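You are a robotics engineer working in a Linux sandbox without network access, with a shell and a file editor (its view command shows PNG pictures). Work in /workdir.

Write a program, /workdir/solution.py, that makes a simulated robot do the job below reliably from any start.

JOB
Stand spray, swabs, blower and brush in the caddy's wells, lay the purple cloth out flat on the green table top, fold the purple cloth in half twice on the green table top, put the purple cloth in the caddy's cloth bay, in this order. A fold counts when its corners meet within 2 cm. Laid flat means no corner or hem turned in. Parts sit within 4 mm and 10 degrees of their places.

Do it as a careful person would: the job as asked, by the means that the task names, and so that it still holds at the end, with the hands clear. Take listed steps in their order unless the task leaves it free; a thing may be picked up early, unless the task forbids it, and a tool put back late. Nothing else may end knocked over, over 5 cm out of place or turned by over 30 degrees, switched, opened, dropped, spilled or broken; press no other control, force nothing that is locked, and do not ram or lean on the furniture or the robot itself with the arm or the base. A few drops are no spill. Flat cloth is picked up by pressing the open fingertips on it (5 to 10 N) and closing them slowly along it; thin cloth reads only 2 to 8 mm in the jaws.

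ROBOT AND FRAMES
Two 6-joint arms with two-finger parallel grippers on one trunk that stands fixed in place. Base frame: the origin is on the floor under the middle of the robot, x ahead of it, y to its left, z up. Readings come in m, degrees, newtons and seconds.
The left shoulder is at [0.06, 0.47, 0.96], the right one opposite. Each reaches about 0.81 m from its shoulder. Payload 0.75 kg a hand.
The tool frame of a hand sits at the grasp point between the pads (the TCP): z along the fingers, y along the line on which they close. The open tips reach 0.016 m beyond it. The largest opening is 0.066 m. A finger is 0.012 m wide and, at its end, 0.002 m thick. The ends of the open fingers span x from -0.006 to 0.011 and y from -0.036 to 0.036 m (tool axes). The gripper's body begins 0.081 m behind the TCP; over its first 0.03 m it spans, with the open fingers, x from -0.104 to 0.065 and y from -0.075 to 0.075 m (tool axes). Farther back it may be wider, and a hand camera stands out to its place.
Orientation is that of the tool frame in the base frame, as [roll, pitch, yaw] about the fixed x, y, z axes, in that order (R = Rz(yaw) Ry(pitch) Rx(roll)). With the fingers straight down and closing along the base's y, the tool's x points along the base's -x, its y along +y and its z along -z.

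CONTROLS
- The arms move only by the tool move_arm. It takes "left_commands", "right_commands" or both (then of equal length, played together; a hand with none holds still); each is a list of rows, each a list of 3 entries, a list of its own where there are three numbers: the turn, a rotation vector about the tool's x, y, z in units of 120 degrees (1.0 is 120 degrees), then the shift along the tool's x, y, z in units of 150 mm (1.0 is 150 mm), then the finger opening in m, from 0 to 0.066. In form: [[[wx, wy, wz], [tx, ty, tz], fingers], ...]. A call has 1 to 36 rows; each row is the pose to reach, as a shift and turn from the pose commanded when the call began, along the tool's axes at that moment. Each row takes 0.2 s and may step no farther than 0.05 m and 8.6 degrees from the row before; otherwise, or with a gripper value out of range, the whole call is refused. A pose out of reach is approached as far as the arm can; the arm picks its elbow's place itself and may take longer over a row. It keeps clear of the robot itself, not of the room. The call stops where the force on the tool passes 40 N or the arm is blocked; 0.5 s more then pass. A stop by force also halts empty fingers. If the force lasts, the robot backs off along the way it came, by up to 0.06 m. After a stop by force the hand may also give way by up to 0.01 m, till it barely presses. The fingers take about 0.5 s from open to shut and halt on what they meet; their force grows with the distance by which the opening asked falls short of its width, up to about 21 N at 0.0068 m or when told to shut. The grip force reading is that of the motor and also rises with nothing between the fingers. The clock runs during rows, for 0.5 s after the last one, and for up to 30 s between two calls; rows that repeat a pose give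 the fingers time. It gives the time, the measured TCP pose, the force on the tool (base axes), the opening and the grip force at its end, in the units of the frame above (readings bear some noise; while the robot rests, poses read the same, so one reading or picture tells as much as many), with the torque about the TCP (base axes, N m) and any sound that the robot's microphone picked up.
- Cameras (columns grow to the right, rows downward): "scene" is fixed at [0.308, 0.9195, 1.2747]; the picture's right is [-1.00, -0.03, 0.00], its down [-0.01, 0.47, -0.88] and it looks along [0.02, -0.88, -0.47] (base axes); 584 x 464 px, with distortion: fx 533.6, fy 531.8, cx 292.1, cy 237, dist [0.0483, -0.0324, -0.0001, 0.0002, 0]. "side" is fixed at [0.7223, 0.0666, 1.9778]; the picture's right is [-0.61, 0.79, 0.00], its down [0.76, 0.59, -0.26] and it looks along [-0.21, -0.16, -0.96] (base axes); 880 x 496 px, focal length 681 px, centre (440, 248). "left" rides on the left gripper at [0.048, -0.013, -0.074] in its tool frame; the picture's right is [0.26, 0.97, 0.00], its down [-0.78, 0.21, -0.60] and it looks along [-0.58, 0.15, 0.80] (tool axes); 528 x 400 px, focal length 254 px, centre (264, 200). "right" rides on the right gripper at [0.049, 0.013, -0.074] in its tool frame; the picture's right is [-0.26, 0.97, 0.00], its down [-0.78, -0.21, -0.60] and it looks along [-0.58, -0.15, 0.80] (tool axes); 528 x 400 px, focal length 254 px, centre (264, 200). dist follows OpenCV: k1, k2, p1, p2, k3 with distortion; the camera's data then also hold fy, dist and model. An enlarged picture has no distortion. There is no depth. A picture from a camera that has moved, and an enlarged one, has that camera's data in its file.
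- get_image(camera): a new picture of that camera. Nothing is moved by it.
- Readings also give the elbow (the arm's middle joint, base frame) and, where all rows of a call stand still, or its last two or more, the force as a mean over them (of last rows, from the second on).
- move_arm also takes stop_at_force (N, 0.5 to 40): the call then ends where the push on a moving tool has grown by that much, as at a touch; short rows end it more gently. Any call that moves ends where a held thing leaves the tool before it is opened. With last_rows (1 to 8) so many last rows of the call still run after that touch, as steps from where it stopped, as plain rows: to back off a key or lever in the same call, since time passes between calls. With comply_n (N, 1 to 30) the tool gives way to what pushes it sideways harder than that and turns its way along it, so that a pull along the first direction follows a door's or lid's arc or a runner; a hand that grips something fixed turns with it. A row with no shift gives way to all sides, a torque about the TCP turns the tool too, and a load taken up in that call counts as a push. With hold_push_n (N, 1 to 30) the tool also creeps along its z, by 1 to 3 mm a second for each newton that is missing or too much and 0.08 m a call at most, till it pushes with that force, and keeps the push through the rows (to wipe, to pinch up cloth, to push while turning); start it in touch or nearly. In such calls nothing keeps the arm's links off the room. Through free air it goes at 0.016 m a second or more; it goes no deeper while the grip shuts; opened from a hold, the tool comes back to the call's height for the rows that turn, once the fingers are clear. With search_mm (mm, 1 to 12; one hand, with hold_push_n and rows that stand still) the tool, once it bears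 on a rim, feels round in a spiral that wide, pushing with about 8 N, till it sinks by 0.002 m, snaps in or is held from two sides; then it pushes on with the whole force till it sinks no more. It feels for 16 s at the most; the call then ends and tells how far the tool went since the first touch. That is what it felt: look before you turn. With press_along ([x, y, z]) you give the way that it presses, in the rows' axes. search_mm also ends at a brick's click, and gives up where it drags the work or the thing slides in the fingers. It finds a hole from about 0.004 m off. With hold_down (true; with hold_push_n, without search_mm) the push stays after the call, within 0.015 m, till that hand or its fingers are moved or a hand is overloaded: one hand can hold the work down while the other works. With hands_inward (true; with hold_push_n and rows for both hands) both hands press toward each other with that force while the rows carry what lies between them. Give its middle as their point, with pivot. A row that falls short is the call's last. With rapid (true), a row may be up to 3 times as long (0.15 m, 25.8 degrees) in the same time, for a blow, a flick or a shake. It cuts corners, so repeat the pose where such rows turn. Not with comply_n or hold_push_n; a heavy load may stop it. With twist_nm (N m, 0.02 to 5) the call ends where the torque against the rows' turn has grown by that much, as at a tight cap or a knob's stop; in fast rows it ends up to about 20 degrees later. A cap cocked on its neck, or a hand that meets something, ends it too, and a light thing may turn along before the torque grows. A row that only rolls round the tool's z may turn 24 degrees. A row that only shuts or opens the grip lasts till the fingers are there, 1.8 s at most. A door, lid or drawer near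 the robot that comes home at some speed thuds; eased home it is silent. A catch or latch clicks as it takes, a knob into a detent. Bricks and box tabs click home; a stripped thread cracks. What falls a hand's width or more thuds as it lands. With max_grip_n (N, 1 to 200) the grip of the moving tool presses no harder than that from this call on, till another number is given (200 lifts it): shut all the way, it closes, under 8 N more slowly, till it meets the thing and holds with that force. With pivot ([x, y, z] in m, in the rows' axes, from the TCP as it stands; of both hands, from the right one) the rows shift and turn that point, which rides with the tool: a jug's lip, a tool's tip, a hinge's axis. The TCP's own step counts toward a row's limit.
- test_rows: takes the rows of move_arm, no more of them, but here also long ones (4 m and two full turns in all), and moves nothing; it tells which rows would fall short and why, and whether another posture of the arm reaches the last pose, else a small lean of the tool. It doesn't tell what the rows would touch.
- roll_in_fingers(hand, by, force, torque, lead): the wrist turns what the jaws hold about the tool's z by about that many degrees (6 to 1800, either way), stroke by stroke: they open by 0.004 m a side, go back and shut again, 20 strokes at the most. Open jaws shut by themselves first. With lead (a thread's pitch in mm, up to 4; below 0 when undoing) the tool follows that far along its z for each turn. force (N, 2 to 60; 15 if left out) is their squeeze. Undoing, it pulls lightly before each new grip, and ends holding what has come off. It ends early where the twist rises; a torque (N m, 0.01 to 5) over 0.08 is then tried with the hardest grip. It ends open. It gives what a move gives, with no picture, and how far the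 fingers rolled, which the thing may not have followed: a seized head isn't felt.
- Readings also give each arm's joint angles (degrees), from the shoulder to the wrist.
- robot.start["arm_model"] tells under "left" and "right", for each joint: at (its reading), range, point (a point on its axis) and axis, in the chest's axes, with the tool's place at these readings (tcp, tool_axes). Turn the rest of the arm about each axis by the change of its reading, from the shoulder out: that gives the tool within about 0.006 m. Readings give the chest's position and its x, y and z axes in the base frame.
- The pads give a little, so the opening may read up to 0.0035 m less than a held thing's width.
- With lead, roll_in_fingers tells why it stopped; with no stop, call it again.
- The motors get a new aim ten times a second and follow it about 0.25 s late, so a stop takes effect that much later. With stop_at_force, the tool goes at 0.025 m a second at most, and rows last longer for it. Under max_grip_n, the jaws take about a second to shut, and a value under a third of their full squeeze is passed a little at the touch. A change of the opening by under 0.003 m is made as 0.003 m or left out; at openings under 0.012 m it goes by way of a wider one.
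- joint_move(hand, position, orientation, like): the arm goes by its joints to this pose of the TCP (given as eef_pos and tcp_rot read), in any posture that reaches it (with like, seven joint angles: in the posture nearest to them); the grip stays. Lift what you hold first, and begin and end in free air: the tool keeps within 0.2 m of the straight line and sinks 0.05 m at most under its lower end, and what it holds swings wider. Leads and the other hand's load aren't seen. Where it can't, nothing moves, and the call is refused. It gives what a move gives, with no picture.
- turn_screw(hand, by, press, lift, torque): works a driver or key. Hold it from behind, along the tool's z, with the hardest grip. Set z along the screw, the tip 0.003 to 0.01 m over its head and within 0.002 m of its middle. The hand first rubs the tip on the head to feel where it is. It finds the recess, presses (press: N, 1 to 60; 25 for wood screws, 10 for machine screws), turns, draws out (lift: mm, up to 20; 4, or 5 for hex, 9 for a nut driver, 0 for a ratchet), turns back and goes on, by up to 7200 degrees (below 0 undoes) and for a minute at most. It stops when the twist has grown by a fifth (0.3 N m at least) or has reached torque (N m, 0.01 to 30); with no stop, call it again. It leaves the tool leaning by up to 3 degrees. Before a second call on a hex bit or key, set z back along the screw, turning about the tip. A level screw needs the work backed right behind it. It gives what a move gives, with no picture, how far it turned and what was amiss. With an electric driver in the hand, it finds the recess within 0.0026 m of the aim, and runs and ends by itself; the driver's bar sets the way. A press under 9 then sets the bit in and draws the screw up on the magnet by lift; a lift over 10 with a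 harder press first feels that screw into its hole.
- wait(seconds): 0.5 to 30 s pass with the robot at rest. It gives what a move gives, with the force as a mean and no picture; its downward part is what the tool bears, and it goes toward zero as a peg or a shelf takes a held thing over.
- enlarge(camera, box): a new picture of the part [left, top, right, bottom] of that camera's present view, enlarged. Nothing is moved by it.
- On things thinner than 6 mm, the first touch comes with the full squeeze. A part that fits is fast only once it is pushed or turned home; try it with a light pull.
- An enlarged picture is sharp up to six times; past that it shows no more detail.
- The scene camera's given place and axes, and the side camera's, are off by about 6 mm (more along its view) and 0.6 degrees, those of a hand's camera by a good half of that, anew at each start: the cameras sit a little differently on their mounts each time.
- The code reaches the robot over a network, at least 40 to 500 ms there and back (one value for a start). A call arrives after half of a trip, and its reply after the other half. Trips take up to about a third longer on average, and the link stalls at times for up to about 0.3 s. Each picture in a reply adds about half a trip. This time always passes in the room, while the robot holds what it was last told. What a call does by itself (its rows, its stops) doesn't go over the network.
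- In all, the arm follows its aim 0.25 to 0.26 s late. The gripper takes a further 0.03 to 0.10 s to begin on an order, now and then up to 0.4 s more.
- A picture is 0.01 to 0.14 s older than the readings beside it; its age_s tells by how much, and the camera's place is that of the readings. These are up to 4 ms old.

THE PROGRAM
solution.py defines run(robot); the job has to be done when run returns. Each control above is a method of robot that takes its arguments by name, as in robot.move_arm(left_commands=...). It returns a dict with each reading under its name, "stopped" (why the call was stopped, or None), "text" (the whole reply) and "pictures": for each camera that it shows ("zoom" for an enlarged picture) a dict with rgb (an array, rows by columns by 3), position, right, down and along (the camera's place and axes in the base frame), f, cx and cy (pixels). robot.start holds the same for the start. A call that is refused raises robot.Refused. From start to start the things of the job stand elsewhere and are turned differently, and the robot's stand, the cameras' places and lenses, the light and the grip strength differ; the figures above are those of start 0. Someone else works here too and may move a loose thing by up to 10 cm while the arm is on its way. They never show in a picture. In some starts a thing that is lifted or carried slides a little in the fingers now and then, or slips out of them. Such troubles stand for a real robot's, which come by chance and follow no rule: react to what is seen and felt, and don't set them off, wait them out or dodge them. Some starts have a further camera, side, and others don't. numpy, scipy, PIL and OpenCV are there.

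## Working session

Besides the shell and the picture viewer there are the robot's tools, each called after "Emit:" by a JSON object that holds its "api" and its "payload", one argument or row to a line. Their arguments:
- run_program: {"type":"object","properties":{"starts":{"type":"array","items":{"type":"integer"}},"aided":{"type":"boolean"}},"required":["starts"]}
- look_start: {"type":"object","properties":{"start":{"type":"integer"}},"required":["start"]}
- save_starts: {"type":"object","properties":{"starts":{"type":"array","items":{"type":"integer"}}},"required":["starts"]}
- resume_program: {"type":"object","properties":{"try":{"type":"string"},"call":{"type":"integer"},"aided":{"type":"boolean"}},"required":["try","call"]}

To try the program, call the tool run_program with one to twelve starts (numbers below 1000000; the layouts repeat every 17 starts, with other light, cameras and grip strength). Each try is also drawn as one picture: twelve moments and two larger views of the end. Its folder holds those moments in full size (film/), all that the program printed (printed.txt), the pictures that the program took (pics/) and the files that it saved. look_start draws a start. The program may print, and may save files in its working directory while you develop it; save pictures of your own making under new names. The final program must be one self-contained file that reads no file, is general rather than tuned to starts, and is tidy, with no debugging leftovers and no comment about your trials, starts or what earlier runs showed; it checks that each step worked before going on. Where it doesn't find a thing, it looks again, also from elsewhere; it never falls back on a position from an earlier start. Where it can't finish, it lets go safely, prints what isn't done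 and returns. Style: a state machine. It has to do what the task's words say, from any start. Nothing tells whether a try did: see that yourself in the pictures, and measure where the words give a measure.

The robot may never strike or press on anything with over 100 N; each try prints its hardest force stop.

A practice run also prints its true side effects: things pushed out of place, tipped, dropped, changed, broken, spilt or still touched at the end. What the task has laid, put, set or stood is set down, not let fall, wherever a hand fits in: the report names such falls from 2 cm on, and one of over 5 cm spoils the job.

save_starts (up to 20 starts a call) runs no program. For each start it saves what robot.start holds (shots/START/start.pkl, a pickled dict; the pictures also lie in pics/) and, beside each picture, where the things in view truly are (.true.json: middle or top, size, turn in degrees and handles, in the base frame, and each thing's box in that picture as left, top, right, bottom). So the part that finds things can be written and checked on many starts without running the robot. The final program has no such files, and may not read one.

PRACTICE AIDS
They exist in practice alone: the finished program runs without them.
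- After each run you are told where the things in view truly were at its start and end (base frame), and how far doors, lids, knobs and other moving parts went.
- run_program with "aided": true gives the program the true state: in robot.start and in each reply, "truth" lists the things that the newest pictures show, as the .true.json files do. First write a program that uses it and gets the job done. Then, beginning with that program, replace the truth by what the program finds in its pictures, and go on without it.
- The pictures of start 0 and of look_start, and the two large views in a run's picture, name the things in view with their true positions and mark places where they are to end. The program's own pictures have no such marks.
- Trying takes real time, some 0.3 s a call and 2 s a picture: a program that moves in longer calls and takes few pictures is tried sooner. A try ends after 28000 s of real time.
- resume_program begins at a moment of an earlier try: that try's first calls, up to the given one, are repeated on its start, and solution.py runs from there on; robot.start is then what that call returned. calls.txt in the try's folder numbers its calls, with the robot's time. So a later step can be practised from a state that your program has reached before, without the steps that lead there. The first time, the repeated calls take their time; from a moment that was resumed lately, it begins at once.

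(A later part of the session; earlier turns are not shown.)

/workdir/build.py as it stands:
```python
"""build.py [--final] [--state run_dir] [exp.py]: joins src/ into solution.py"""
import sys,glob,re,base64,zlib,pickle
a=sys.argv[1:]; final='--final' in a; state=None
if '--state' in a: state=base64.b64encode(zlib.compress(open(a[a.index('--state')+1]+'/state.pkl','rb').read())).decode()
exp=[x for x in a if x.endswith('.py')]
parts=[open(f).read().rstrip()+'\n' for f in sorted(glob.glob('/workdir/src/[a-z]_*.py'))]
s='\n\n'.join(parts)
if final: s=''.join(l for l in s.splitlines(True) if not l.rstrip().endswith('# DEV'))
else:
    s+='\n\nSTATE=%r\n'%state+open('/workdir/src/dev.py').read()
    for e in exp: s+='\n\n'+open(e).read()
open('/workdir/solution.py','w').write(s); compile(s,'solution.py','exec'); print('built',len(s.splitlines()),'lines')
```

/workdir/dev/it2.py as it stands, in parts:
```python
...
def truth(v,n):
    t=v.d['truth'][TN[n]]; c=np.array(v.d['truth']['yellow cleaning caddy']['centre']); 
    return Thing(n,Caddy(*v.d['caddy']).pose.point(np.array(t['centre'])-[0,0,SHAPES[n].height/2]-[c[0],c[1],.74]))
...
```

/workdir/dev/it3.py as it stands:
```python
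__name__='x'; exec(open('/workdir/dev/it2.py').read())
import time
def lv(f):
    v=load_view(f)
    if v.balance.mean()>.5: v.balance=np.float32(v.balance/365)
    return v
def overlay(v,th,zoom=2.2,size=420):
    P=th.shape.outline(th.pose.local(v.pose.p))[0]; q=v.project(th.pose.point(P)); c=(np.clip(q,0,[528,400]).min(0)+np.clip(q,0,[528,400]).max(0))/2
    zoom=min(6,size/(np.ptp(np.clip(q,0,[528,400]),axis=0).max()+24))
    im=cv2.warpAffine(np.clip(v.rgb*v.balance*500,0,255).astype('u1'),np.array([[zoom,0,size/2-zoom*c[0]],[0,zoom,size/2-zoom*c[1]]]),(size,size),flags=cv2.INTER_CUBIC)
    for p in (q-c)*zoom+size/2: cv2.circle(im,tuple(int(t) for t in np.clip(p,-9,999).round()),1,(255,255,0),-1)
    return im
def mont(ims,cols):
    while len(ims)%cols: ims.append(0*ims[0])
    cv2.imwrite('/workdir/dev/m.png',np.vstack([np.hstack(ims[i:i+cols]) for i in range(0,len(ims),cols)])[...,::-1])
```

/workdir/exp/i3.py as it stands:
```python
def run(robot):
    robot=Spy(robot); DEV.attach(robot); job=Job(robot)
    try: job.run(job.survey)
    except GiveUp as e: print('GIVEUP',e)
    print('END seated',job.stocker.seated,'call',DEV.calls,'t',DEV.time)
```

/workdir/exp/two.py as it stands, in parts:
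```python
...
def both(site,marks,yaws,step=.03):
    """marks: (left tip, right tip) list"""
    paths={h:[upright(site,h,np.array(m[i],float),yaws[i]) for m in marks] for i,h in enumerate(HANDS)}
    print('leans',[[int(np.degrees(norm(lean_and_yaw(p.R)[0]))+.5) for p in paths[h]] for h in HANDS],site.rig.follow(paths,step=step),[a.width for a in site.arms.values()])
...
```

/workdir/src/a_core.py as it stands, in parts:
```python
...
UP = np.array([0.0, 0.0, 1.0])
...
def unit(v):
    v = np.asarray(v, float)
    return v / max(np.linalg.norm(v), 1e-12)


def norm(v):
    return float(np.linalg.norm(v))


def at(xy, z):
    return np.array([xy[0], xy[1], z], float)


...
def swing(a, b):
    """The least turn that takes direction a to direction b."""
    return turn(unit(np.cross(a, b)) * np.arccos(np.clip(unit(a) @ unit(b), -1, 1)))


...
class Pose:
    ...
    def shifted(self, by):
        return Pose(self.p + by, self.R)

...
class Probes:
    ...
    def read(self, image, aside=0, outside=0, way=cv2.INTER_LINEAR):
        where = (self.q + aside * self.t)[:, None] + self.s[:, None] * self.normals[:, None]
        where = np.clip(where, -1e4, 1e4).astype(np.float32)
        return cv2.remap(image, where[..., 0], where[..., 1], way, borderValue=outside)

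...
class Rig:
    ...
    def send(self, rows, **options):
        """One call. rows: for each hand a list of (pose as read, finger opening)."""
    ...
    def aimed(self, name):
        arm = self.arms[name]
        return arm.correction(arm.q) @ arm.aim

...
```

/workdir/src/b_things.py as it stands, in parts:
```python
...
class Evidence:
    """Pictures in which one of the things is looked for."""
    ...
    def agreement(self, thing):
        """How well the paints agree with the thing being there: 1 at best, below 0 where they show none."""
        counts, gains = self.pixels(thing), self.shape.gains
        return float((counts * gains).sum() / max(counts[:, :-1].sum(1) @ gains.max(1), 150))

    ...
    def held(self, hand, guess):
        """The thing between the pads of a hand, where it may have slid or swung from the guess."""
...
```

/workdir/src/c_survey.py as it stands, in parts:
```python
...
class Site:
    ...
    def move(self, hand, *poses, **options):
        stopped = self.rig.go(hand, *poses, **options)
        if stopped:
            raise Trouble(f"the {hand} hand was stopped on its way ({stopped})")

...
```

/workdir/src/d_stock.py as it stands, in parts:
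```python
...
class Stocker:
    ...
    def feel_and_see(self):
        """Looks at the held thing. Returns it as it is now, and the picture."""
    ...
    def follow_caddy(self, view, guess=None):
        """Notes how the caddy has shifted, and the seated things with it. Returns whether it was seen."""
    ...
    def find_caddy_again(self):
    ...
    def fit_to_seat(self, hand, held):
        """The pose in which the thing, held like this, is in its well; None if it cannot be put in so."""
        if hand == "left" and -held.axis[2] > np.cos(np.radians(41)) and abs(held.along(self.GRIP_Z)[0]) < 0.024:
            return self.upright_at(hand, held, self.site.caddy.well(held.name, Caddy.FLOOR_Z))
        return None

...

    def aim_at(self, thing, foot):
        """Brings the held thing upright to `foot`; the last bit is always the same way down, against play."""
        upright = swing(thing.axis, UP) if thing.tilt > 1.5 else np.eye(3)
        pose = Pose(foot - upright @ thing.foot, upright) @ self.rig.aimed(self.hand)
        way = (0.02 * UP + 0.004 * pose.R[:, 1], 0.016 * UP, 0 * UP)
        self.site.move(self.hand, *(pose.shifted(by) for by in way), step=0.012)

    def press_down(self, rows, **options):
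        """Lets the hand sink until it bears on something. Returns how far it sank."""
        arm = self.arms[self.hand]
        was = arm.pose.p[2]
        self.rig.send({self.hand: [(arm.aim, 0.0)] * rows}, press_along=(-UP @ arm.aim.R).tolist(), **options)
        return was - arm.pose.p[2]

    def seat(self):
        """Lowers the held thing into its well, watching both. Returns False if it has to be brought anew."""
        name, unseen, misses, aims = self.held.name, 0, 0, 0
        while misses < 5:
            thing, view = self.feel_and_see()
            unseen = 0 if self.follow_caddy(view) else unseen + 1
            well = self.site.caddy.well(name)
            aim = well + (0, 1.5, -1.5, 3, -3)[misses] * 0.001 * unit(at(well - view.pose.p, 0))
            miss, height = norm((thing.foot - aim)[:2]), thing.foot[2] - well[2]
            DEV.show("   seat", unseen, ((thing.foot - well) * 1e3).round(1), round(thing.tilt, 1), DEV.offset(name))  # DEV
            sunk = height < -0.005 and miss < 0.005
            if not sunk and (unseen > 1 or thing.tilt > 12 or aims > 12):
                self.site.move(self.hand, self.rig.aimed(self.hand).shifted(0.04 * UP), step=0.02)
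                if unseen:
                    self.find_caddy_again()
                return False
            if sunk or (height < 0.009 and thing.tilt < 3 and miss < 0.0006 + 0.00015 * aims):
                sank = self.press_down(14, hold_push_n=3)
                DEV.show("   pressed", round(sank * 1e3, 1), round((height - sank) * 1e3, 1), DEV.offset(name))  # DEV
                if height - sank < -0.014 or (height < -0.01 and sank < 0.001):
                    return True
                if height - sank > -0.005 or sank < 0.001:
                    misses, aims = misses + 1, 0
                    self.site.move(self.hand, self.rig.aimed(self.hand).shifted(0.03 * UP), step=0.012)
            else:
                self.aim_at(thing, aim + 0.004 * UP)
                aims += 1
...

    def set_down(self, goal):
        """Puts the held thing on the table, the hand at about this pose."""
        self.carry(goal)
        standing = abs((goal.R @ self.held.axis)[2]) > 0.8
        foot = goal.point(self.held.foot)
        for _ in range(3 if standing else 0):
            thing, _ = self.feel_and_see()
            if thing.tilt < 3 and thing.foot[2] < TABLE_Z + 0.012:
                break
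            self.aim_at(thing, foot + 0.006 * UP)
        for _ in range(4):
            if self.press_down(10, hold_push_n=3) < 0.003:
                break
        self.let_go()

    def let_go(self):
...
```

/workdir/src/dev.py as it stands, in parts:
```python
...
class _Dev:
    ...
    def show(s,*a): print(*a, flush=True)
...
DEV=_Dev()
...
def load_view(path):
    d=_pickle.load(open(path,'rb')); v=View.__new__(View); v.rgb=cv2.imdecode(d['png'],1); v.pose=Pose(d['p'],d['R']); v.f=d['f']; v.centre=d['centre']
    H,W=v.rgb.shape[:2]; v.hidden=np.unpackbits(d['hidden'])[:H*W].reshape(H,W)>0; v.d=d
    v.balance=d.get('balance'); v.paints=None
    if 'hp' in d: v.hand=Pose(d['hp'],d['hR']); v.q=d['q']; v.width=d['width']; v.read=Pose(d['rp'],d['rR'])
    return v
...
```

Emit:
{"api": "run_program", "payload": {
  "starts": [2,8,4,0],
  "aided": true
}}

```text
start 2: the program ran to its end; ended at 222 s after 168 calls; force stops 0; side effects: none; picture: runs/025_start2/film.png
truly, at the start (base frame, m): blue spray bottle middle [0.393, -0.064, 0.79], turned -43.0 degrees; white swab pot middle [0.376, 0.125, 0.777], turned 11.0 degrees; red dust blower middle [0.392, 0.261, 0.794], turned -163.0 degrees; dusting brush middle [0.463, -0.053, 0.793], turned -91.0 degrees; purple cloth middle [0.514, -0.256, 0.759], its own corners [[0.554, -0.138, 0.741], [0.504, -0.201, 0.741], [0.423, -0.349, 0.741], [0.574, -0.265, 0.742]], 19% lying open; green table top top [0.586, -0.108, 0.74], turned 90.0 degrees; caddy's cloth bay top [0.55, 0.126, 0.744], turned -90.0 degrees; yellow cleaning caddy middle [0.55, 0.19, 0.753], turned -90.0 degrees
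truly, at the end (base frame, m): blue spray bottle middle [0.63, 0.323, 0.794], turned -14.0 degrees; white swab pot middle [0.58, 0.324, 0.781], turned 43.0 degrees; red dust blower middle [0.524, 0.324, 0.798], turned -148.0 degrees; dusting brush middle [0.474, 0.324, 0.797], turned -39.0 degrees; purple cloth middle [0.514, -0.256, 0.759], its own corners [[0.554, -0.138, 0.741], [0.504, -0.201, 0.741], [0.423, -0.349, 0.741], [0.574, -0.265, 0.742]], 19% lying open; green table top top [0.586, -0.108, 0.74], turned 90.0 degrees; caddy's cloth bay top [0.551, 0.125, 0.744], turned -90.0 degrees; yellow cleaning caddy middle [0.552, 0.189, 0.753], turned -90.0 degrees
8] 0.0467
   held 0.53 4 [2.5 0.1 0.3] [-0.151 -0.001 -0.989] 0.0467
seat blower call 113 t 147.9
   held 0.57 5 [2.3 0.1 0.3] [-0.15  -0.001 -0.989] 0.0467
   held 0.6 6 [2.2 0.1 0.4] [-0.149 -0.001 -0.989] 0.0467
   seat 0 [-4.4  3.2 62.7] 0.7 true [-3  4 62] 2
   held 0.62 7 [2.2 0.1 0.3] [-0.149 -0.002 -0.989] 0.0467
   seat 0 [ 4.  -1.6  9. ] 0.2 true [ 5 -2  9] 1
   held 0.6 8 [2.1 0.1 0.4] [-0.15  -0.002 -0.989] 0.0467
   seat 0 [ 0.4 -1.5  4.4] 0.1 true [ 1 -2  4] 1
   held 0.6 9 [2.1 0.1 0.4] [-0.15  -0.002 -0.989] 0.0467
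   seat 0 [0.4 1.1 3.8] 0.1 true [1 2 3] 1
   held 0.6 10 [2.  0.2 0.4] [-0.15  -0.002 -0.989] 0.0467
   seat 0 [-0.8  1.2  4.6] 0.1 true [0 2 4] 1
   held 0.6 11 [2.  0.2 0.4] [-0.15  -0.002 -0.989] 0.0467
   seat 0 [-1.6 -0.3  1.7] 0.4 true [-1  1  1] 1
   held 0.64 12 [2.  0.2 0.4] [-0.151 -0.002 -0.989] 0.0467
   seat 0 [-0.4  0.7  3.3] 0.6 true [1 1 3] 1
   pressed 18.6 -15.4 true [  3   1 -15] 1
check_seat blower call 133 t 176.4
   seated? 0.63 [-0.1 -0.2  2.2] 1.1 true [  1   1 -18] 0
next_thing blower call 134 t 176.4
pick brush call 134 t 176.4
   grasp left yaw -52 lean 20
   notice brush 0.34 [ 4 -3  0]
   around (np.float64(0.42), array([-4.6, -1. , -2.4]))
   around (np.float64(0.44), array([ 2.4, -1.1,  1.4]))
   held 0.45 2 [4.  0.3 0.1] [-0.33   0.    -0.944] 0.0203
   held 0.43 3 [4.2 0.4 1.2] [-0.331 -0.002 -0.944] 0.0218
   held 0.45 4 [4.2 0.4 1.9] [-0.332 -0.003 -0.943] 0.0203
   held 0.44 5 [4.3 0.4 2.3] [-0.332 -0.003 -0.943] 0.0203
seat brush call 148 t 191.4
   held 0.4 6 [4.3 0.4 2.7] [-0.332 -0.003 -0.943] 0.0203
   held 0.4 7 [4.3 0.4 3. ] [-0.333 -0.003 -0.943] 0.0203
   seat 0 [-1.1  1.7 61.5] 1.3 true [ 0  3 62] 2
   held 0.42 8 [4.5 0.4 3. ] [-0.332 -0.003 -0.943] 0.0203
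   seat 0 [ 2.4 -1.6 14.2] 0.2 true [ 2 -1 14] 1
   held 0.39 9 [4.7 0.3 3.2] [-0.34  -0.002 -0.94 ] 0.0203
   seat 0 [0.6 0.9 2.8] 0.3 true [0 2 3] 1
   held 0.44 10 [4.8 0.3 3.3] [-0.345 -0.002 -0.939] 0.0203
   seat 0 [-1.3 -0.5  4.7] 0.8 true [-1  1  5] 1
   held 0.41 11 [4.8 0.3 3.3] [-0.343 -0.002 -0.939] 0.0203
   seat 0 [-1.7  1.2  2. ] 1.0 true [-2  3  3] 1
   held 0.42 12 [5.  0.3 3.3] [-0.346 -0.002 -0.938] 0.0203
   seat 0 [-0.9  0.5  2.9] 1.3 true [-1  2  4] 1
   pressed 21.7 -18.8 true [  2   1 -18] 1
check_seat brush call 166 t 219.8
   seated? 0.3 [ 2.7 -0.2 -1.5] 1.1 true [  1   1 -18] 0
next_thing brush call 167 t 219.8
cloth None call 167 t 219.8
END seated ['spray', 'swabs', 'blower', 'brush'] call 168 t 222.1

start 8: the program ran to its end; ended at 394 s after 256 calls; force stops 0; side effects: none; picture: runs/025_start8/film.png
truly, at the start (base frame, m): blue spray bottle middle [0.382, 0.226, 0.79], turned 176.0 degrees; white swab pot middle [0.383, 0.048, 0.777], turned -91.0 degrees; red dust blower middle [0.388, 0.308, 0.794], turned 49.0 degrees; dusting brush middle [0.436, -0.126, 0.793], turned -31.0 degrees; purple cloth middle [0.645, -0.292, 0.754], its own corners [[0.637, -0.18, 0.741], [0.604, -0.265, 0.741], [0.595, -0.412, 0.741], [0.7, -0.298, 0.742]], 27% lying open; green table top top [0.586, -0.158, 0.74], turned 90.0 degrees; caddy's cloth bay top [0.55, 0.076, 0.744], turned -90.0 degrees; yellow cleaning caddy middle [0.55, 0.14, 0.753], turned -90.0 degrees
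truly, at the end (base frame, m): blue spray bottle middle [0.614, 0.284, 0.794], turned -151.0 degrees; white swab pot middle [0.565, 0.284, 0.781], turned -61.0 degrees; red dust blower middle [0.509, 0.284, 0.798], turned 48.0 degrees; dusting brush middle [0.458, 0.285, 0.797], turned 37.0 degrees; purple cloth middle [0.645, -0.292, 0.754], its own corners [[0.637, -0.18, 0.741], [0.604, -0.265, 0.741], [0.595, -0.412, 0.741], [0.7, -0.298, 0.742]], 27% lying open; green table top top [0.586, -0.158, 0.74], turned 90.0 degrees; caddy's cloth bay top [0.537, 0.085, 0.744], turned -90.0 degrees; yellow cleaning caddy middle [0.537, 0.149, 0.753], turned -90.0 degrees
-0.603 -0.009 -0.798] 0.0203
   seat 0 [ 5.2 -2.1  3.2] 0.5 true [ 4 -2  0] 1
   held 0.31 3 [ 2.7 -0.3  2.2] [-0.602 -0.009 -0.798] 0.0203
   seat 0 [ 3.4 -2.9  4.5] 0.4 true [ 3 -2  1] 0
   held 0.36 1 [ 4.3 -0.7  1.1] [-0.638  0.002 -0.77 ] 0.0203
   seat 0 [-4.2 -0.   4.4] 2.3 true [-1  0  1] 0
   held 0.32 1 [ 2.7 -0.3  2.2] [-0.6   -0.008 -0.8  ] 0.0203
   seat 0 [4.9 0.5 3.8] 2.3 true [3 1 0] 2
   held 0.31 2 [ 2.9 -0.3  2. ] [-0.605 -0.007 -0.796] 0.0203
   seat 0 [-1.2  0.8  1.6] 0.6 true [-1  1 -2] 1
   held 0.33 3 [ 2.8 -0.3  2.1] [-0.603 -0.007 -0.797] 0.0203
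   seat 0 [ 5.3 -2.   4.4] 0.5 true [ 5 -2  1] 1
   held 0.33 4 [ 2.8 -0.3  2.1] [-0.602 -0.008 -0.798] 0.0203
   seat 0 [ 4.8 -4.7  6. ] 0.1 true [ 4 -4  3] 0
   held 0.37 1 [ 4.5 -0.7  0.8] [-0.647  0.002 -0.763] 0.0203
   seat 0 [-4.8 -0.3  5. ] 3.7 true [ 0 -1  2] 1
   held 0.32 1 [ 2.5 -0.3  2.1] [-0.605 -0.008 -0.796] 0.0203
   seat 0 [ 4.3 -0.4  3.3] 3.2 true [ 1 -1  0] 3
   held 0.33 2 [ 2.5 -0.4  2.1] [-0.602 -0.006 -0.798] 0.0203
   held 0.33 3 [ 2.5 -0.4  2.1] [-0.602 -0.005 -0.799] 0.0203
   seat 0 [-3.2 -0.  59.3] 0.7 true [-4 -1 57] 0
   held 0.31 4 [ 2.5 -0.4  2.2] [-0.602 -0.004 -0.798] 0.0203
   seat 0 [ 1.4 -5.3  7.6] 1.2 true [ 2 -3  4] 1
   held 0.36 1 [ 4.5 -0.8  1.1] [-0.644  0.006 -0.765] 0.0203
   seat 0 [-3.5 -0.8  3.3] 3.4 true [1 3 0] 1
   held 0.32 1 [ 2.6 -0.5  2.4] [-0.599 -0.002 -0.801] 0.0203
   seat 0 [ 0.7 -0.4  5.4] 3.2 true [-1 -1  2] 3
   held 0.37 2 [ 3.2 -0.6  1.9] [-0.614  0.001 -0.79 ] 0.0203
   seat 0 [-0.7 -1.2  2. ] 1.3 true [ 1  1 -1] 1
   held 0.33 1 [ 4.8 -0.8  0.9] [-0.651  0.006 -0.759] 0.0203
   seat 0 [-3.  -2.6  3.1] 3.9 true [ 3 -1  0] 1
   held 0.33 1 [ 2.5 -0.5  2.4] [-0.598 -0.003 -0.802] 0.0203
   seat 0 [ 5.7 -1.2  7.5] 4.2 true [ 3 -2  4] 4
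   held 0.36 2 [ 3.1 -0.6  2. ] [-0.612 -0.    -0.791] 0.0203
   seat 0 [-2.9  2.4  3.2] 1.4 true [0 3 0] 1
   held 0.32 3 [ 3.3 -0.6  1.9] [-0.617  0.001 -0.787] 0.0203
   seat 0 [-1.7 -1.5  2.1] 2.0 true [ 2 -1 -1] 2
   held 0.35 4 [ 3.1 -0.5  2. ] [-0.613 -0.001 -0.79 ] 0.0203
   seat 0 [ 2.8 -4.5  6.7] 0.9 true [ 4 -3  3] 1
   held 0.33 5 [ 2.9 -0.5  2.1] [-0.609 -0.001 -0.793] 0.0203
   seat 0 [ 0.  -1.   3.9] 1.2 true [ 1 -1  1] 1
   pressed 18.3 -14.4 true [ -1   2 -18] 1
check_seat brush call 254 t 390.8
   seated? 0.24 [-0.1  2.7  1.3] 2.2 true [  0   2 -18] 0
next_thing brush call 255 t 390.8
cloth None call 255 t 390.8
END seated ['spray', 'swabs', 'blower', 'brush'] call 256 t 394.0

start 4: the program ran to its end; ended at 274 s after 187 calls; force stops 0; side effects: none; picture: runs/025_start4/film.png
truly, at the start (base frame, m): blue spray bottle middle [0.47, 0.416, 0.79], turned 52.0 degrees; white swab pot middle [0.353, 0.114, 0.777], turned -90.0 degrees; red dust blower middle [0.34, -0.086, 0.794], turned 46.0 degrees; dusting brush middle [0.345, 0.265, 0.793], turned 165.0 degrees; purple cloth middle [0.505, -0.21, 0.756], its own corners [[0.49, -0.1, 0.741], [0.473, -0.185, 0.74], [0.472, -0.333, 0.741], [0.578, -0.176, 0.741]], 21% lying open; green table top top [0.536, -0.108, 0.74], turned 90.0 degrees; caddy's cloth bay top [0.5, 0.126, 0.744], turned -90.0 degrees; yellow cleaning caddy middle [0.5, 0.19, 0.753], turned -90.0 degrees
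truly, at the end (base frame, m): blue spray bottle middle [0.567, 0.329, 0.794], turned 44.0 degrees; white swab pot middle [0.518, 0.328, 0.781], turned -85.0 degrees; red dust blower middle [0.462, 0.328, 0.798], turned 91.0 degrees; dusting brush middle [0.412, 0.326, 0.797], turned -179.0 degrees; purple cloth middle [0.505, -0.21, 0.756], its own corners [[0.49, -0.1, 0.741], [0.473, -0.185, 0.74], [0.472, -0.333, 0.741], [0.578, -0.176, 0.741]], 21% lying open; green table top top [0.536, -0.108, 0.74], turned 90.0 degrees; caddy's cloth bay top [0.493, 0.129, 0.744], turned -89.0 degrees; yellow cleaning caddy middle [0.493, 0.193, 0.753], turned -89.0 degrees
18  -0.005 -0.984] 0.0452
   seat 0 [1.1 0.2 3.8] 0.2 true [ 2 -1  2] 2
   pressed 20.9 -17.0 true [  2  -1 -18] 2
check_seat blower call 140 t 204.9
   seated? 0.7 [-0.2  0.2  2.6] 1.0 true [  1   1 -18] 0
next_thing blower call 141 t 204.9
pick brush call 141 t 204.9
   grasp left yaw -20 lean 10
   notice brush 0.30 [1 0 0]
   around (np.float64(0.3), array([-1.5,  0.3, -2.4]))
   around (np.float64(0.31), array([-1.1, -1.7,  0.2]))
   around (np.float64(0.28), array([ 2.6, -0.9, -0.2]))
   held 0.37 2 [ 2.7  0.  -1. ] [-0.161  0.002 -0.987] 0.0205
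   held 0.37 3 [ 2.9 -0.  -1.2] [-0.157  0.004 -0.988] 0.0205
seat brush call 153 t 218.9
   held 0.43 4 [ 2.9 -0.  -1.3] [-0.156  0.004 -0.988] 0.0205
   held 0.4 5 [ 3.1 -0.  -1.5] [-0.154  0.005 -0.988] 0.0205
   seat 0 [-5.1  2.5 63.6] 0.3 true [-5  3 63] 1
   held 0.46 6 [ 3.2 -0.1 -1.7] [-0.152  0.004 -0.988] 0.0205
   seat 0 [ 5.1 -1.2  7.9] 0.3 true [ 5 -1  7] 1
   held 0.42 7 [ 3.3 -0.1 -1.7] [-0.151  0.005 -0.988] 0.0205
   seat 0 [0.9 1.  2.8] 0.4 true [0 2 3] 0
   held 0.46 8 [ 3.3 -0.1 -1.8] [-0.151  0.005 -0.989] 0.0205
   seat 0 [-0.8 -0.9  4.6] 0.3 true [-2 -1  4] 1
   held 0.44 9 [ 3.3 -0.1 -1.8] [-0.151  0.005 -0.989] 0.0205
   seat 0 [-0.3  0.5  4.9] 0.4 true [-1  1  4] 1
   pressed 18.6 -13.7 true [  0   1 -14] 0
   held 0.35 1 [ 1.4  0.8 -2. ] [-0.081 -0.024 -0.996] 0.0205
   seat 0 [  6.1   2.1 -13. ] 4.8 true [  0   1 -14] 0
   held 0.48 1 [ 3.4 -0.1 -1.8] [-0.149  0.005 -0.989] 0.0205
   seat 0 [-10.9  -1.8   1.4] 4.6 true [6 0 1] 5
   held 0.48 2 [ 3.5 -0.2 -2. ] [-0.146  0.004 -0.989] 0.0205
   seat 0 [ 1.6 -0.6  7.5] 0.7 true [14  0  7] 1
   held 0.48 3 [ 3.5 -0.1 -2. ] [-0.147  0.004 -0.989] 0.0205
   seat 0 [ 2.4 -0.2  3.1] 0.7 true [14  1  2] 1
   held 0.45 4 [ 3.5 -0.1 -1.9] [-0.147  0.004 -0.989] 0.0205
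   seat 0 [4.9 1.7 4.2] 0.7 true [12  3  4] 0
   held 0.47 5 [ 3.5 -0.1 -2. ] [-0.146  0.004 -0.989] 0.0205
   seat 0 [ 9.1 -0.9  4.6] 0.7 true [8 0 4] 0
   held 0.45 6 [ 3.5 -0.1 -2. ] [-0.146  0.004 -0.989] 0.0205
   seat 0 [ 0.5 -0.   3.9] 0.8 true [-2  1  3] 0
   pressed 17.8 -13.9 true [ -1   1 -14] 0
   held 0.34 7 [ 3.3 -0.1 -2.1] [-0.138  0.    -0.99 ] 0.0205
   seat 0 [  1.3   0.7 -13.7] 1.2 true [ -1   1 -14] 0
   pressed 3.5 -17.2 true [  0   1 -18] 0
check_seat brush call 185 t 271.3
   seated? 0.43 [ 1.2 -0.   0.2] 1.3 true [  0   0 -18] 0
next_thing brush call 186 t 271.3
cloth None call 186 t 271.3
END seated ['spray', 'swabs', 'blower', 'brush'] call 187 t 273.7

start 0: the program ran to its end; ended at 266 s after 193 calls; force stops 0; side effects: none; picture: runs/025_start0/film.png
truly, at the start (base frame, m): blue spray bottle middle [0.382, 0.364, 0.79], turned -73.0 degrees; white swab pot middle [0.383, 0.099, 0.777], turned -103.0 degrees; red dust blower middle [0.397, 0.283, 0.794], turned -102.0 degrees; dusting brush middle [0.426, -0.048, 0.793], turned -92.0 degrees; purple cloth middle [0.571, -0.291, 0.756], its own corners [[0.569, -0.184, 0.741], [0.54, -0.268, 0.741], [0.559, -0.428, 0.741], [0.637, -0.219, 0.741]], 25% lying open; green table top top [0.587, -0.108, 0.74], turned 90.0 degrees; caddy's cloth bay top [0.55, 0.126, 0.744], turned -90.0 degrees; yellow cleaning caddy middle [0.55, 0.19, 0.753], turned -90.0 degrees
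truly, at the end (base frame, m): blue spray bottle middle [0.626, 0.324, 0.794], turned -52.0 degrees; white swab pot middle [0.577, 0.324, 0.781], turned -72.0 degrees; red dust blower middle [0.521, 0.325, 0.798], turned -105.0 degrees; dusting brush middle [0.47, 0.324, 0.797], turned -42.0 degrees; purple cloth middle [0.571, -0.291, 0.756], its own corners [[0.569, -0.184, 0.741], [0.54, -0.268, 0.741], [0.559, -0.428, 0.741], [0.637, -0.219, 0.741]], 25% lying open; green table top top [0.587, -0.108, 0.74], turned 90.0 degrees; caddy's cloth bay top [0.55, 0.126, 0.744], turned -90.0 degrees; yellow cleaning caddy middle [0.55, 0.19, 0.753], turned -90.0 degrees
yaw -14 lean 10
   notice blower 0.52 [1 0 0]
   around (np.float64(0.42), array([ 0.4,  0.1, -1.1]))
   held 0.62 2 [ 1.6 -0.1 -1.7] [-0.17  -0.002 -0.985] 0.0458
   held 0.57 3 [ 1.5 -0.1 -1.9] [-0.166 -0.002 -0.986] 0.0458
   held 0.6 4 [ 1.5 -0.2 -2. ] [-0.164 -0.002 -0.986] 0.0458
seat blower call 144 t 194.4
   held 0.6 5 [ 1.5 -0.2 -2. ] [-0.162 -0.002 -0.987] 0.0458
   held 0.64 6 [ 1.4 -0.2 -2. ] [-0.162 -0.002 -0.987] 0.0458
   seat 0 [-0.4  4.2 63.9] 0.4 true [ 0  5 63] 2
   held 0.72 7 [ 1.4 -0.2 -2. ] [-0.162 -0.002 -0.987] 0.0458
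   seat 0 [ 4.2 -1.5  7.2] 0.1 true [ 4 -2  6] 1
   held 0.7 8 [ 1.4 -0.2 -2. ] [-0.162 -0.002 -0.987] 0.0458
   seat 0 [-0.6 -1.   3.6] 0.1 true [-1 -2  3] 1
   held 0.68 9 [ 1.4 -0.2 -2. ] [-0.162 -0.002 -0.987] 0.0458
   seat 0 [-0.7  1.3  4.7] 0.2 true [-1  2  3] 1
   held 0.7 10 [ 1.4 -0.2 -2. ] [-0.162 -0.002 -0.987] 0.0458
   seat 0 [-1.7  0.2  2.8] 0.1 true [-2  1  2] 1
   held 0.67 11 [ 1.5 -0.2 -2.1] [-0.162 -0.002 -0.987] 0.0458
   seat 0 [-0.1  0.6  2.8] 0.3 true [0 1 2] 1
   pressed 19.6 -16.8 true [  1   1 -18] 1
check_seat blower call 162 t 221.6
   seated? 0.67 [-0.1  0.1  2.2] 0.9 true [  0   1 -18] 0
next_thing blower call 163 t 221.6
pick brush call 163 t 221.6
   grasp left yaw -55 lean 20
   notice brush 0.31 [ 2 -1  0]
   around (np.float64(0.25), array([-5.2,  0.7, -3. ]))
   around (np.float64(0.3), array([ 4.6,  0.6, -0.5]))
   held 0.24 2 [ 5.3  0.2 -0.7] [-0.33   0.008 -0.944] 0.0205
   held 0.32 3 [ 5.4  0.1 -1.2] [-0.321  0.01  -0.947] 0.0205
   held 0.34 4 [ 5.5  0.1 -1.5] [-0.317  0.01  -0.948] 0.0205
seat brush call 175 t 236.5
   held 0.34 5 [ 5.5  0.1 -1.7] [-0.314  0.01  -0.95 ] 0.0205
   held 0.38 6 [ 5.6  0.1 -2.1] [-0.311  0.009 -0.95 ] 0.0205
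   seat 0 [-0.6 -2.3 58.1] 0.8 true [-1 -3 58] 2
   held 0.37 7 [ 5.7  0.1 -2.3] [-0.308  0.009 -0.951] 0.0205
   seat 0 [ 0.6  1.  15. ] 0.7 true [-1  2 15] 1
   held 0.41 8 [ 5.8  0.1 -2.4] [-0.308  0.009 -0.951] 0.0205
   seat 0 [1.8 0.1 2.9] 0.9 true [0 1 3] 1
   held 0.42 9 [ 5.8  0.1 -2.4] [-0.308  0.009 -0.951] 0.0205
   seat 0 [-1.4 -0.6  4.9] 0.9 true [-3 -1  5] 1
   held 0.4 10 [ 5.9  0.  -2.6] [-0.307  0.009 -0.952] 0.0205
   seat 0 [-0.2  1.   3.1] 0.7 true [-2  2  3] 1
   pressed 20.5 -17.4 true [  0   1 -18] 1
check_seat brush call 191 t 262.9
   seated? 0.33 [-0.2 -0.1  1.8] 1.9 true [ -1  -1 -18] 0
next_thing brush call 192 t 262.9
cloth None call 192 t 262.9
END seated ['spray', 'swabs', 'blower', 'brush'] call 193 t 265.5
```

```bash
cd /workdir; python3 - <<'E'
p='src/d_stock.py'; s=open(p).read()
a=s.index("    def aim_at("); b=s.index("    def set_down(")
s=s[:a]+'''    def aim_at(self, thing, foot):
        """Brings the held thing upright to `foot`; the last bit is always the same way down, against play."""
        upright = swing(thing.axis, UP) if thing.tilt > 1.5 else np.eye(3)
        here = self.rig.aimed(self.hand)
        pose = Pose(foot - upright @ thing.foot, upright) @ here
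        way = [pose.shifted(by) for by in (0.02 * UP + 0.004 * pose.R[:, 1], 0.016 * UP, 0 * UP)]
        if thing.foot[2] < foot[2] + 0.004:
            way.insert(0, here.shifted(0.012 * UP))
        self.site.move(self.hand, *way, step=0.012)

    def press_down(self, depth):
        """Lets the hand sink by so much, or until it bears on something. Returns how far it sank."""
        arm = self.arms[self.hand]
        top = arm.pose.p[2]
        for _ in range(4):
            was = arm.pose.p[2]
            self.rig.send({self.hand: [(arm.aim, 0.0)] * 14}, hold_push_n=3, press_along=(-UP @ arm.aim.R).tolist())
            if top - arm.pose.p[2] > depth or was - arm.pose.p[2] < 0.006:
                break
        return top - arm.pose.p[2]

    def seat(self):
        """Lowers the held thing into its well, watching both. Returns False if it has to be brought anew."""
        name, unseen, misses, aims = self.held.name, 0, 0, 0
        while misses < 5:
            thing, view = self.feel_and_see()
            unseen = 0 if self.follow_caddy(view) else unseen + 1
            well = self.site.caddy.well(name)
            aim = well + (0, 1.5, -1.5, 3, -3)[misses] * 0.001 * unit(at(well - view.pose.p, 0))
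            miss, height = norm((thing.foot - aim)[:2]), thing.foot[2] - well[2]
            DEV.show("   seat", unseen, ((thing.foot - well) * 1e3).round(1), round(thing.tilt, 1), DEV.offset(name))  # DEV
            if unseen > 1 or thing.tilt > 12 or aims > 12:
                self.site.move(self.hand, self.rig.aimed(self.hand).shifted(0.04 * UP), step=0.02)
                if unseen:
                    self.find_caddy_again()
                return False
            if height < 0.009 and thing.tilt < 3 and miss < 0.0008 + 0.00015 * aims:
                sank = self.press_down(height + 0.016)
                DEV.show("   pressed", round(sank * 1e3, 1), round((height - sank) * 1e3, 1), DEV.offset(name))  # DEV
                if height - sank < -0.011:
                    return True
                misses, aims = misses + 1, 0
                self.site.move(self.hand, self.rig.aimed(self.hand).shifted((0.025 + sank) * UP), step=0.012)
            else:
                self.aim_at(thing, aim + 0.004 * UP)
                aims += 1
        return False

'''+s[b:]
s=s.replace('''        for _ in range(4):
            if self.press_down(10, hold_push_n=3) < 0.003:
                break
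        self.let_go()''','''        self.press_down(0.1)
        self.let_go()''')
s=s.replace("np.cos(np.radians(41))","np.cos(np.radians(27))")
open(p,'w').write(s)
E
python3 build.py exp/i3.py; grep -n -E "trouble|!!|seek|again" runs/025_start*/printed.txt | head -20; for s in 0 2 4 8; do grep -E "held [0-9.]+ 1 " runs/025_start$s/printed.txt | wc -l; done; head -60 runs/025_start4/printed.txt | cut -c1-120 | tail -52
```

```text
built 1770 lines
runs/025_start0/printed.txt:55:seek swabs call 103 t 141.4
runs/025_start0/printed.txt:57:   seek [(np.float64(0.26), 0)]
runs/025_start8/printed.txt:94:seek brush call 150 t 233.8
runs/025_start8/printed.txt:96:   seek []
runs/025_start8/printed.txt:98:   seek []
runs/025_start8/printed.txt:100:   seek []
runs/025_start8/printed.txt:102:   seek [(np.float64(0.3), 0)]
1
0
2
11
pick spray call 45 t 64.9
   grasp left yaw -7 lean 10
   notice spray 0.69 [0 0 0]
   around (np.float64(0.46), array([-3.3,  0. , -3.3]))
   around (np.float64(0.5), array([ 0.1,  0. , -0.2]))
   held 0.6 2 [ 0.7 -0.1 -0.8] [-0.156 -0.    -0.988] 0.0325
   held 0.61 3 [ 0.7 -0.1 -1. ] [-0.154 -0.001 -0.988] 0.0325
   held 0.6 4 [ 0.7 -0.1 -1. ] [-0.154 -0.001 -0.988] 0.0325
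seat spray call 57 t 79.7
   held 0.55 5 [ 0.7 -0.1 -1. ] [-0.153 -0.    -0.988] 0.0325
   held 0.59 6 [ 0.7 -0.1 -1.1] [-0.153  0.    -0.988] 0.0325
   seat 0 [-4.8  1.  28.6] 0.9 true [-4  1 28] 1
   held 0.65 7 [ 0.7 -0.1 -1.1] [-0.153  0.    -0.988] 0.0325
   seat 0 [3.8 0.3 8.8] 0.4 true [4 1 8] 1
   held 0.6 8 [ 0.7 -0.1 -1.2] [-0.153  0.    -0.988] 0.0325
   seat 0 [0.9 0.3 2.9] 0.4 true [1 1 3] 1
   held 0.67 9 [ 0.7 -0.1 -1.2] [-0.152  0.    -0.988] 0.0325
   seat 0 [-0.9 -1.   2.9] 0.5 true [-1 -2  2] 1
   held 0.61 10 [ 0.8 -0.2 -1.2] [-0.152  0.001 -0.988] 0.0325
   seat 0 [-0.7  0.5  2.8] 0.6 true [-1  1  3] 1
   pressed 20.9 -18.1 true [  1  -1 -18] 0
check_seat spray call 73 t 104.7
   seated? 0.68 [ 0.8 -0.4  0.9] 0.3 true [  1  -1 -18] 0
next_thing spray call 74 t 104.7
pick swabs call 74 t 104.7
   grasp left yaw -20 lean 10
   notice swabs 0.34 [ 2 -1  0] | blower 0.53 [ 3 -4  0] | brush 0.74 [2 0 0]
   around (np.float64(0.23), array([-1.7, -1.1, -2.5]))
   around (np.float64(0.24), array([ 0.7, -2.3, -1.5]))
   around (np.float64(0.27), array([ 2.8, -1.4, -0.2]))
   held 0.43 2 [ 3.9 -0.1 -1. ] [-0.151  0.001 -0.988] 0.0425
   held 0.43 3 [ 3.9 -0.2 -1.1] [-0.147  0.001 -0.989] 0.0425
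   held 0.42 4 [ 3.9 -0.2 -1.1] [-0.145  0.001 -0.989] 0.0425
seat swabs call 88 t 122.1
   held 0.42 5 [ 3.9 -0.2 -1.2] [-0.144  0.001 -0.99 ] 0.0425
   held 0.4 6 [ 3.9 -0.2 -1.2] [-0.142  0.001 -0.99 ] 0.0425
   seat 0 [ -0.9   2.4 109.9] 0.6 true [  0   3 110] 2
   held 0.41 7 [ 3.9 -0.2 -1.2] [-0.142  0.001 -0.99 ] 0.0425
   seat 0 [ 2.  -0.3  9.6] 0.4 true [ 3 -1  9] 1
   held 0.4 8 [ 3.9 -0.2 -1.3] [-0.142  0.002 -0.99 ] 0.0425
   seat 0 [ 1.4 -0.3  4.3] 0.5 true [ 2 -1  4] 1
   held 0.43 9 [ 3.9 -0.2 -1.3] [-0.141  0.002 -0.99 ] 0.0425
   seat 0 [0.1 0.2 4.4] 0.5 true [1 1 4] 1
   pressed 22.5 -18.1 true [  2  -1 -18] 1
check_seat swabs call 102 t 148.4
   seated? 0.38 [ 1.1 -0.2 -0.2] 5.0 true [  1  -1 -18] 0
next_thing swabs call 103 t 148.4
pick blower call 103 t 148.4
   grasp left yaw -63 lean 10
   notice blower 0.56 [ 3 -1  0]
   around (np.float64(0.34), array([ 3.4,  0.1, 12.1]))
   around (np.float64(0.28), array([ 3.5, -0.1, -0.4]))
```

```bash
cd /workdir; sed -n 48,62p runs/025_start0/printed.txt | cut -c1-140; echo; sed -n 88,112p runs/025_start8/printed.txt | cut -c1-140; ls runs/025_start8 | grep -n -E "notice|around" | tail -14 | tr '\n' ' '
```

```text
   seat 0 [ 0.4 -3.  11.5] 0.1 true [ 0 -4 11] 2
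   held 0.33 8 [ 3.8 -0.2 -2.1] [-0.135 -0.003 -0.991] 0.0422
   seat 0 [0.3 0.8 6. ] 0.1 true [0 1 5] 2
   pressed 23.0 -17.0 true [  2   1 -18] 1
check_seat swabs call 100 t 139.2
   seated? 0.37 [ 2.1  0.6 -0.4] 11.8 true [  1   1 -18] 0
   seated? 0.31 [ 6.6 -0.4 -4.4] 17.9 true [  1   1 -18] 0
seek swabs call 103 t 141.4
   notice swabs 0.26 [ 2 -1 -4]
   seek [(np.float64(0.26), 0)]
pick swabs call 105 t 142.8
   grasp left yaw -16 lean 0
   notice swabs 0.28 [ 2  1 -4]
   around (np.float64(0.21), array([-2.2,  0.5,  1. ]))
   around (np.float64(0.18), array([ 3.3, -0.3, -1. ]))

   seated? 0.57 [-0.6  0.   3.3] 0.5 true [  0   0 -18] 0
next_thing blower call 145 t 223.8
pick brush call 145 t 223.8
   grasp left yaw -58 lean 38
   notice brush 0.25 [-5  2  0]
   around None
seek brush call 150 t 233.8
   notice 
   seek []
   notice 
   seek []
   notice 
   seek []
   notice brush 0.30 [-3  2  0]
   seek [(np.float64(0.3), 0)]
pick brush call 159 t 245.9
   grasp left yaw -58 lean 38
   notice brush 0.28 [-4  2  0]
   around (np.float64(0.16), array([-4.5, -4.1, -3.6]))
   around (np.float64(0.16), array([ 2.6,  2.2, -0.5]))
   held 0.3 2 [ 3.2 -0.1  0.5] [-0.612  0.    -0.791] 0.0202
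   held 0.33 3 [ 3.1 -0.2  1. ] [-0.611  0.    -0.791] 0.0202
   held 0.34 4 [ 3.  -0.2  1.2] [-0.611  0.    -0.792] 0.0202
seat brush call 172 t 265.0
   held 0.37 5 [ 2.9 -0.2  1.4] [-0.61   0.    -0.792] 0.0202
43:v036_around.pkl 58:v051_notice.pkl 59:v052_around.pkl 60:v053_around.pkl 61:v054_around.pkl 73:v066_notice.pkl 74:v067_around.pkl 75:v068_notice.pkl 76:v069_notice.pkl 77:v070_notice.pkl 78:v071_notice.pkl 79:v072_notice.pkl 80:v073_around.pkl 81:v074_around.pkl 
```

```bash
cd /workdir; cat > dev/it6.py <<'E'
exec(open('/workdir/dev/it3.py').read())
ims=[]
for n in ('066_notice','067_around','068_notice','069_notice','070_notice','071_notice'):
    v=load_view(f'/workdir/runs/025_start8/v{n}.pkl'); t=truth(v,'brush'); ev=Evidence('brush',[v]); th=ev.upright([t.foot[:2]])
    print(n,round(th.fit,2),round(ev.agreement(th),2),((th.foot-t.foot)*1e3).round(), round(ev.agreement(t),2))
    ims.append(cv2.resize(v.rgb,(420,318))); ims[-1]=cv2.copyMakeBorder(ims[-1],0,102,0,0,0); ims.append(overlay(v,th))
mont(ims,4)
E
python3 dev/it6.py
```

```text
066_notice 0.25 0.68 [-5.  2.  0.] 0.58
067_around 0.17 0.79 [-3.  1.  0.] 0.72
068_notice 0.17 0.41 [-4.  2.  0.] 0.29
069_notice 0.12 0.35 [-4.  3.  0.] 0.29
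070_notice 0.15 0.45 [-4.  3.  0.] 0.32
071_notice 0.3 0.57 [-3.  2.  0.] 0.38
```

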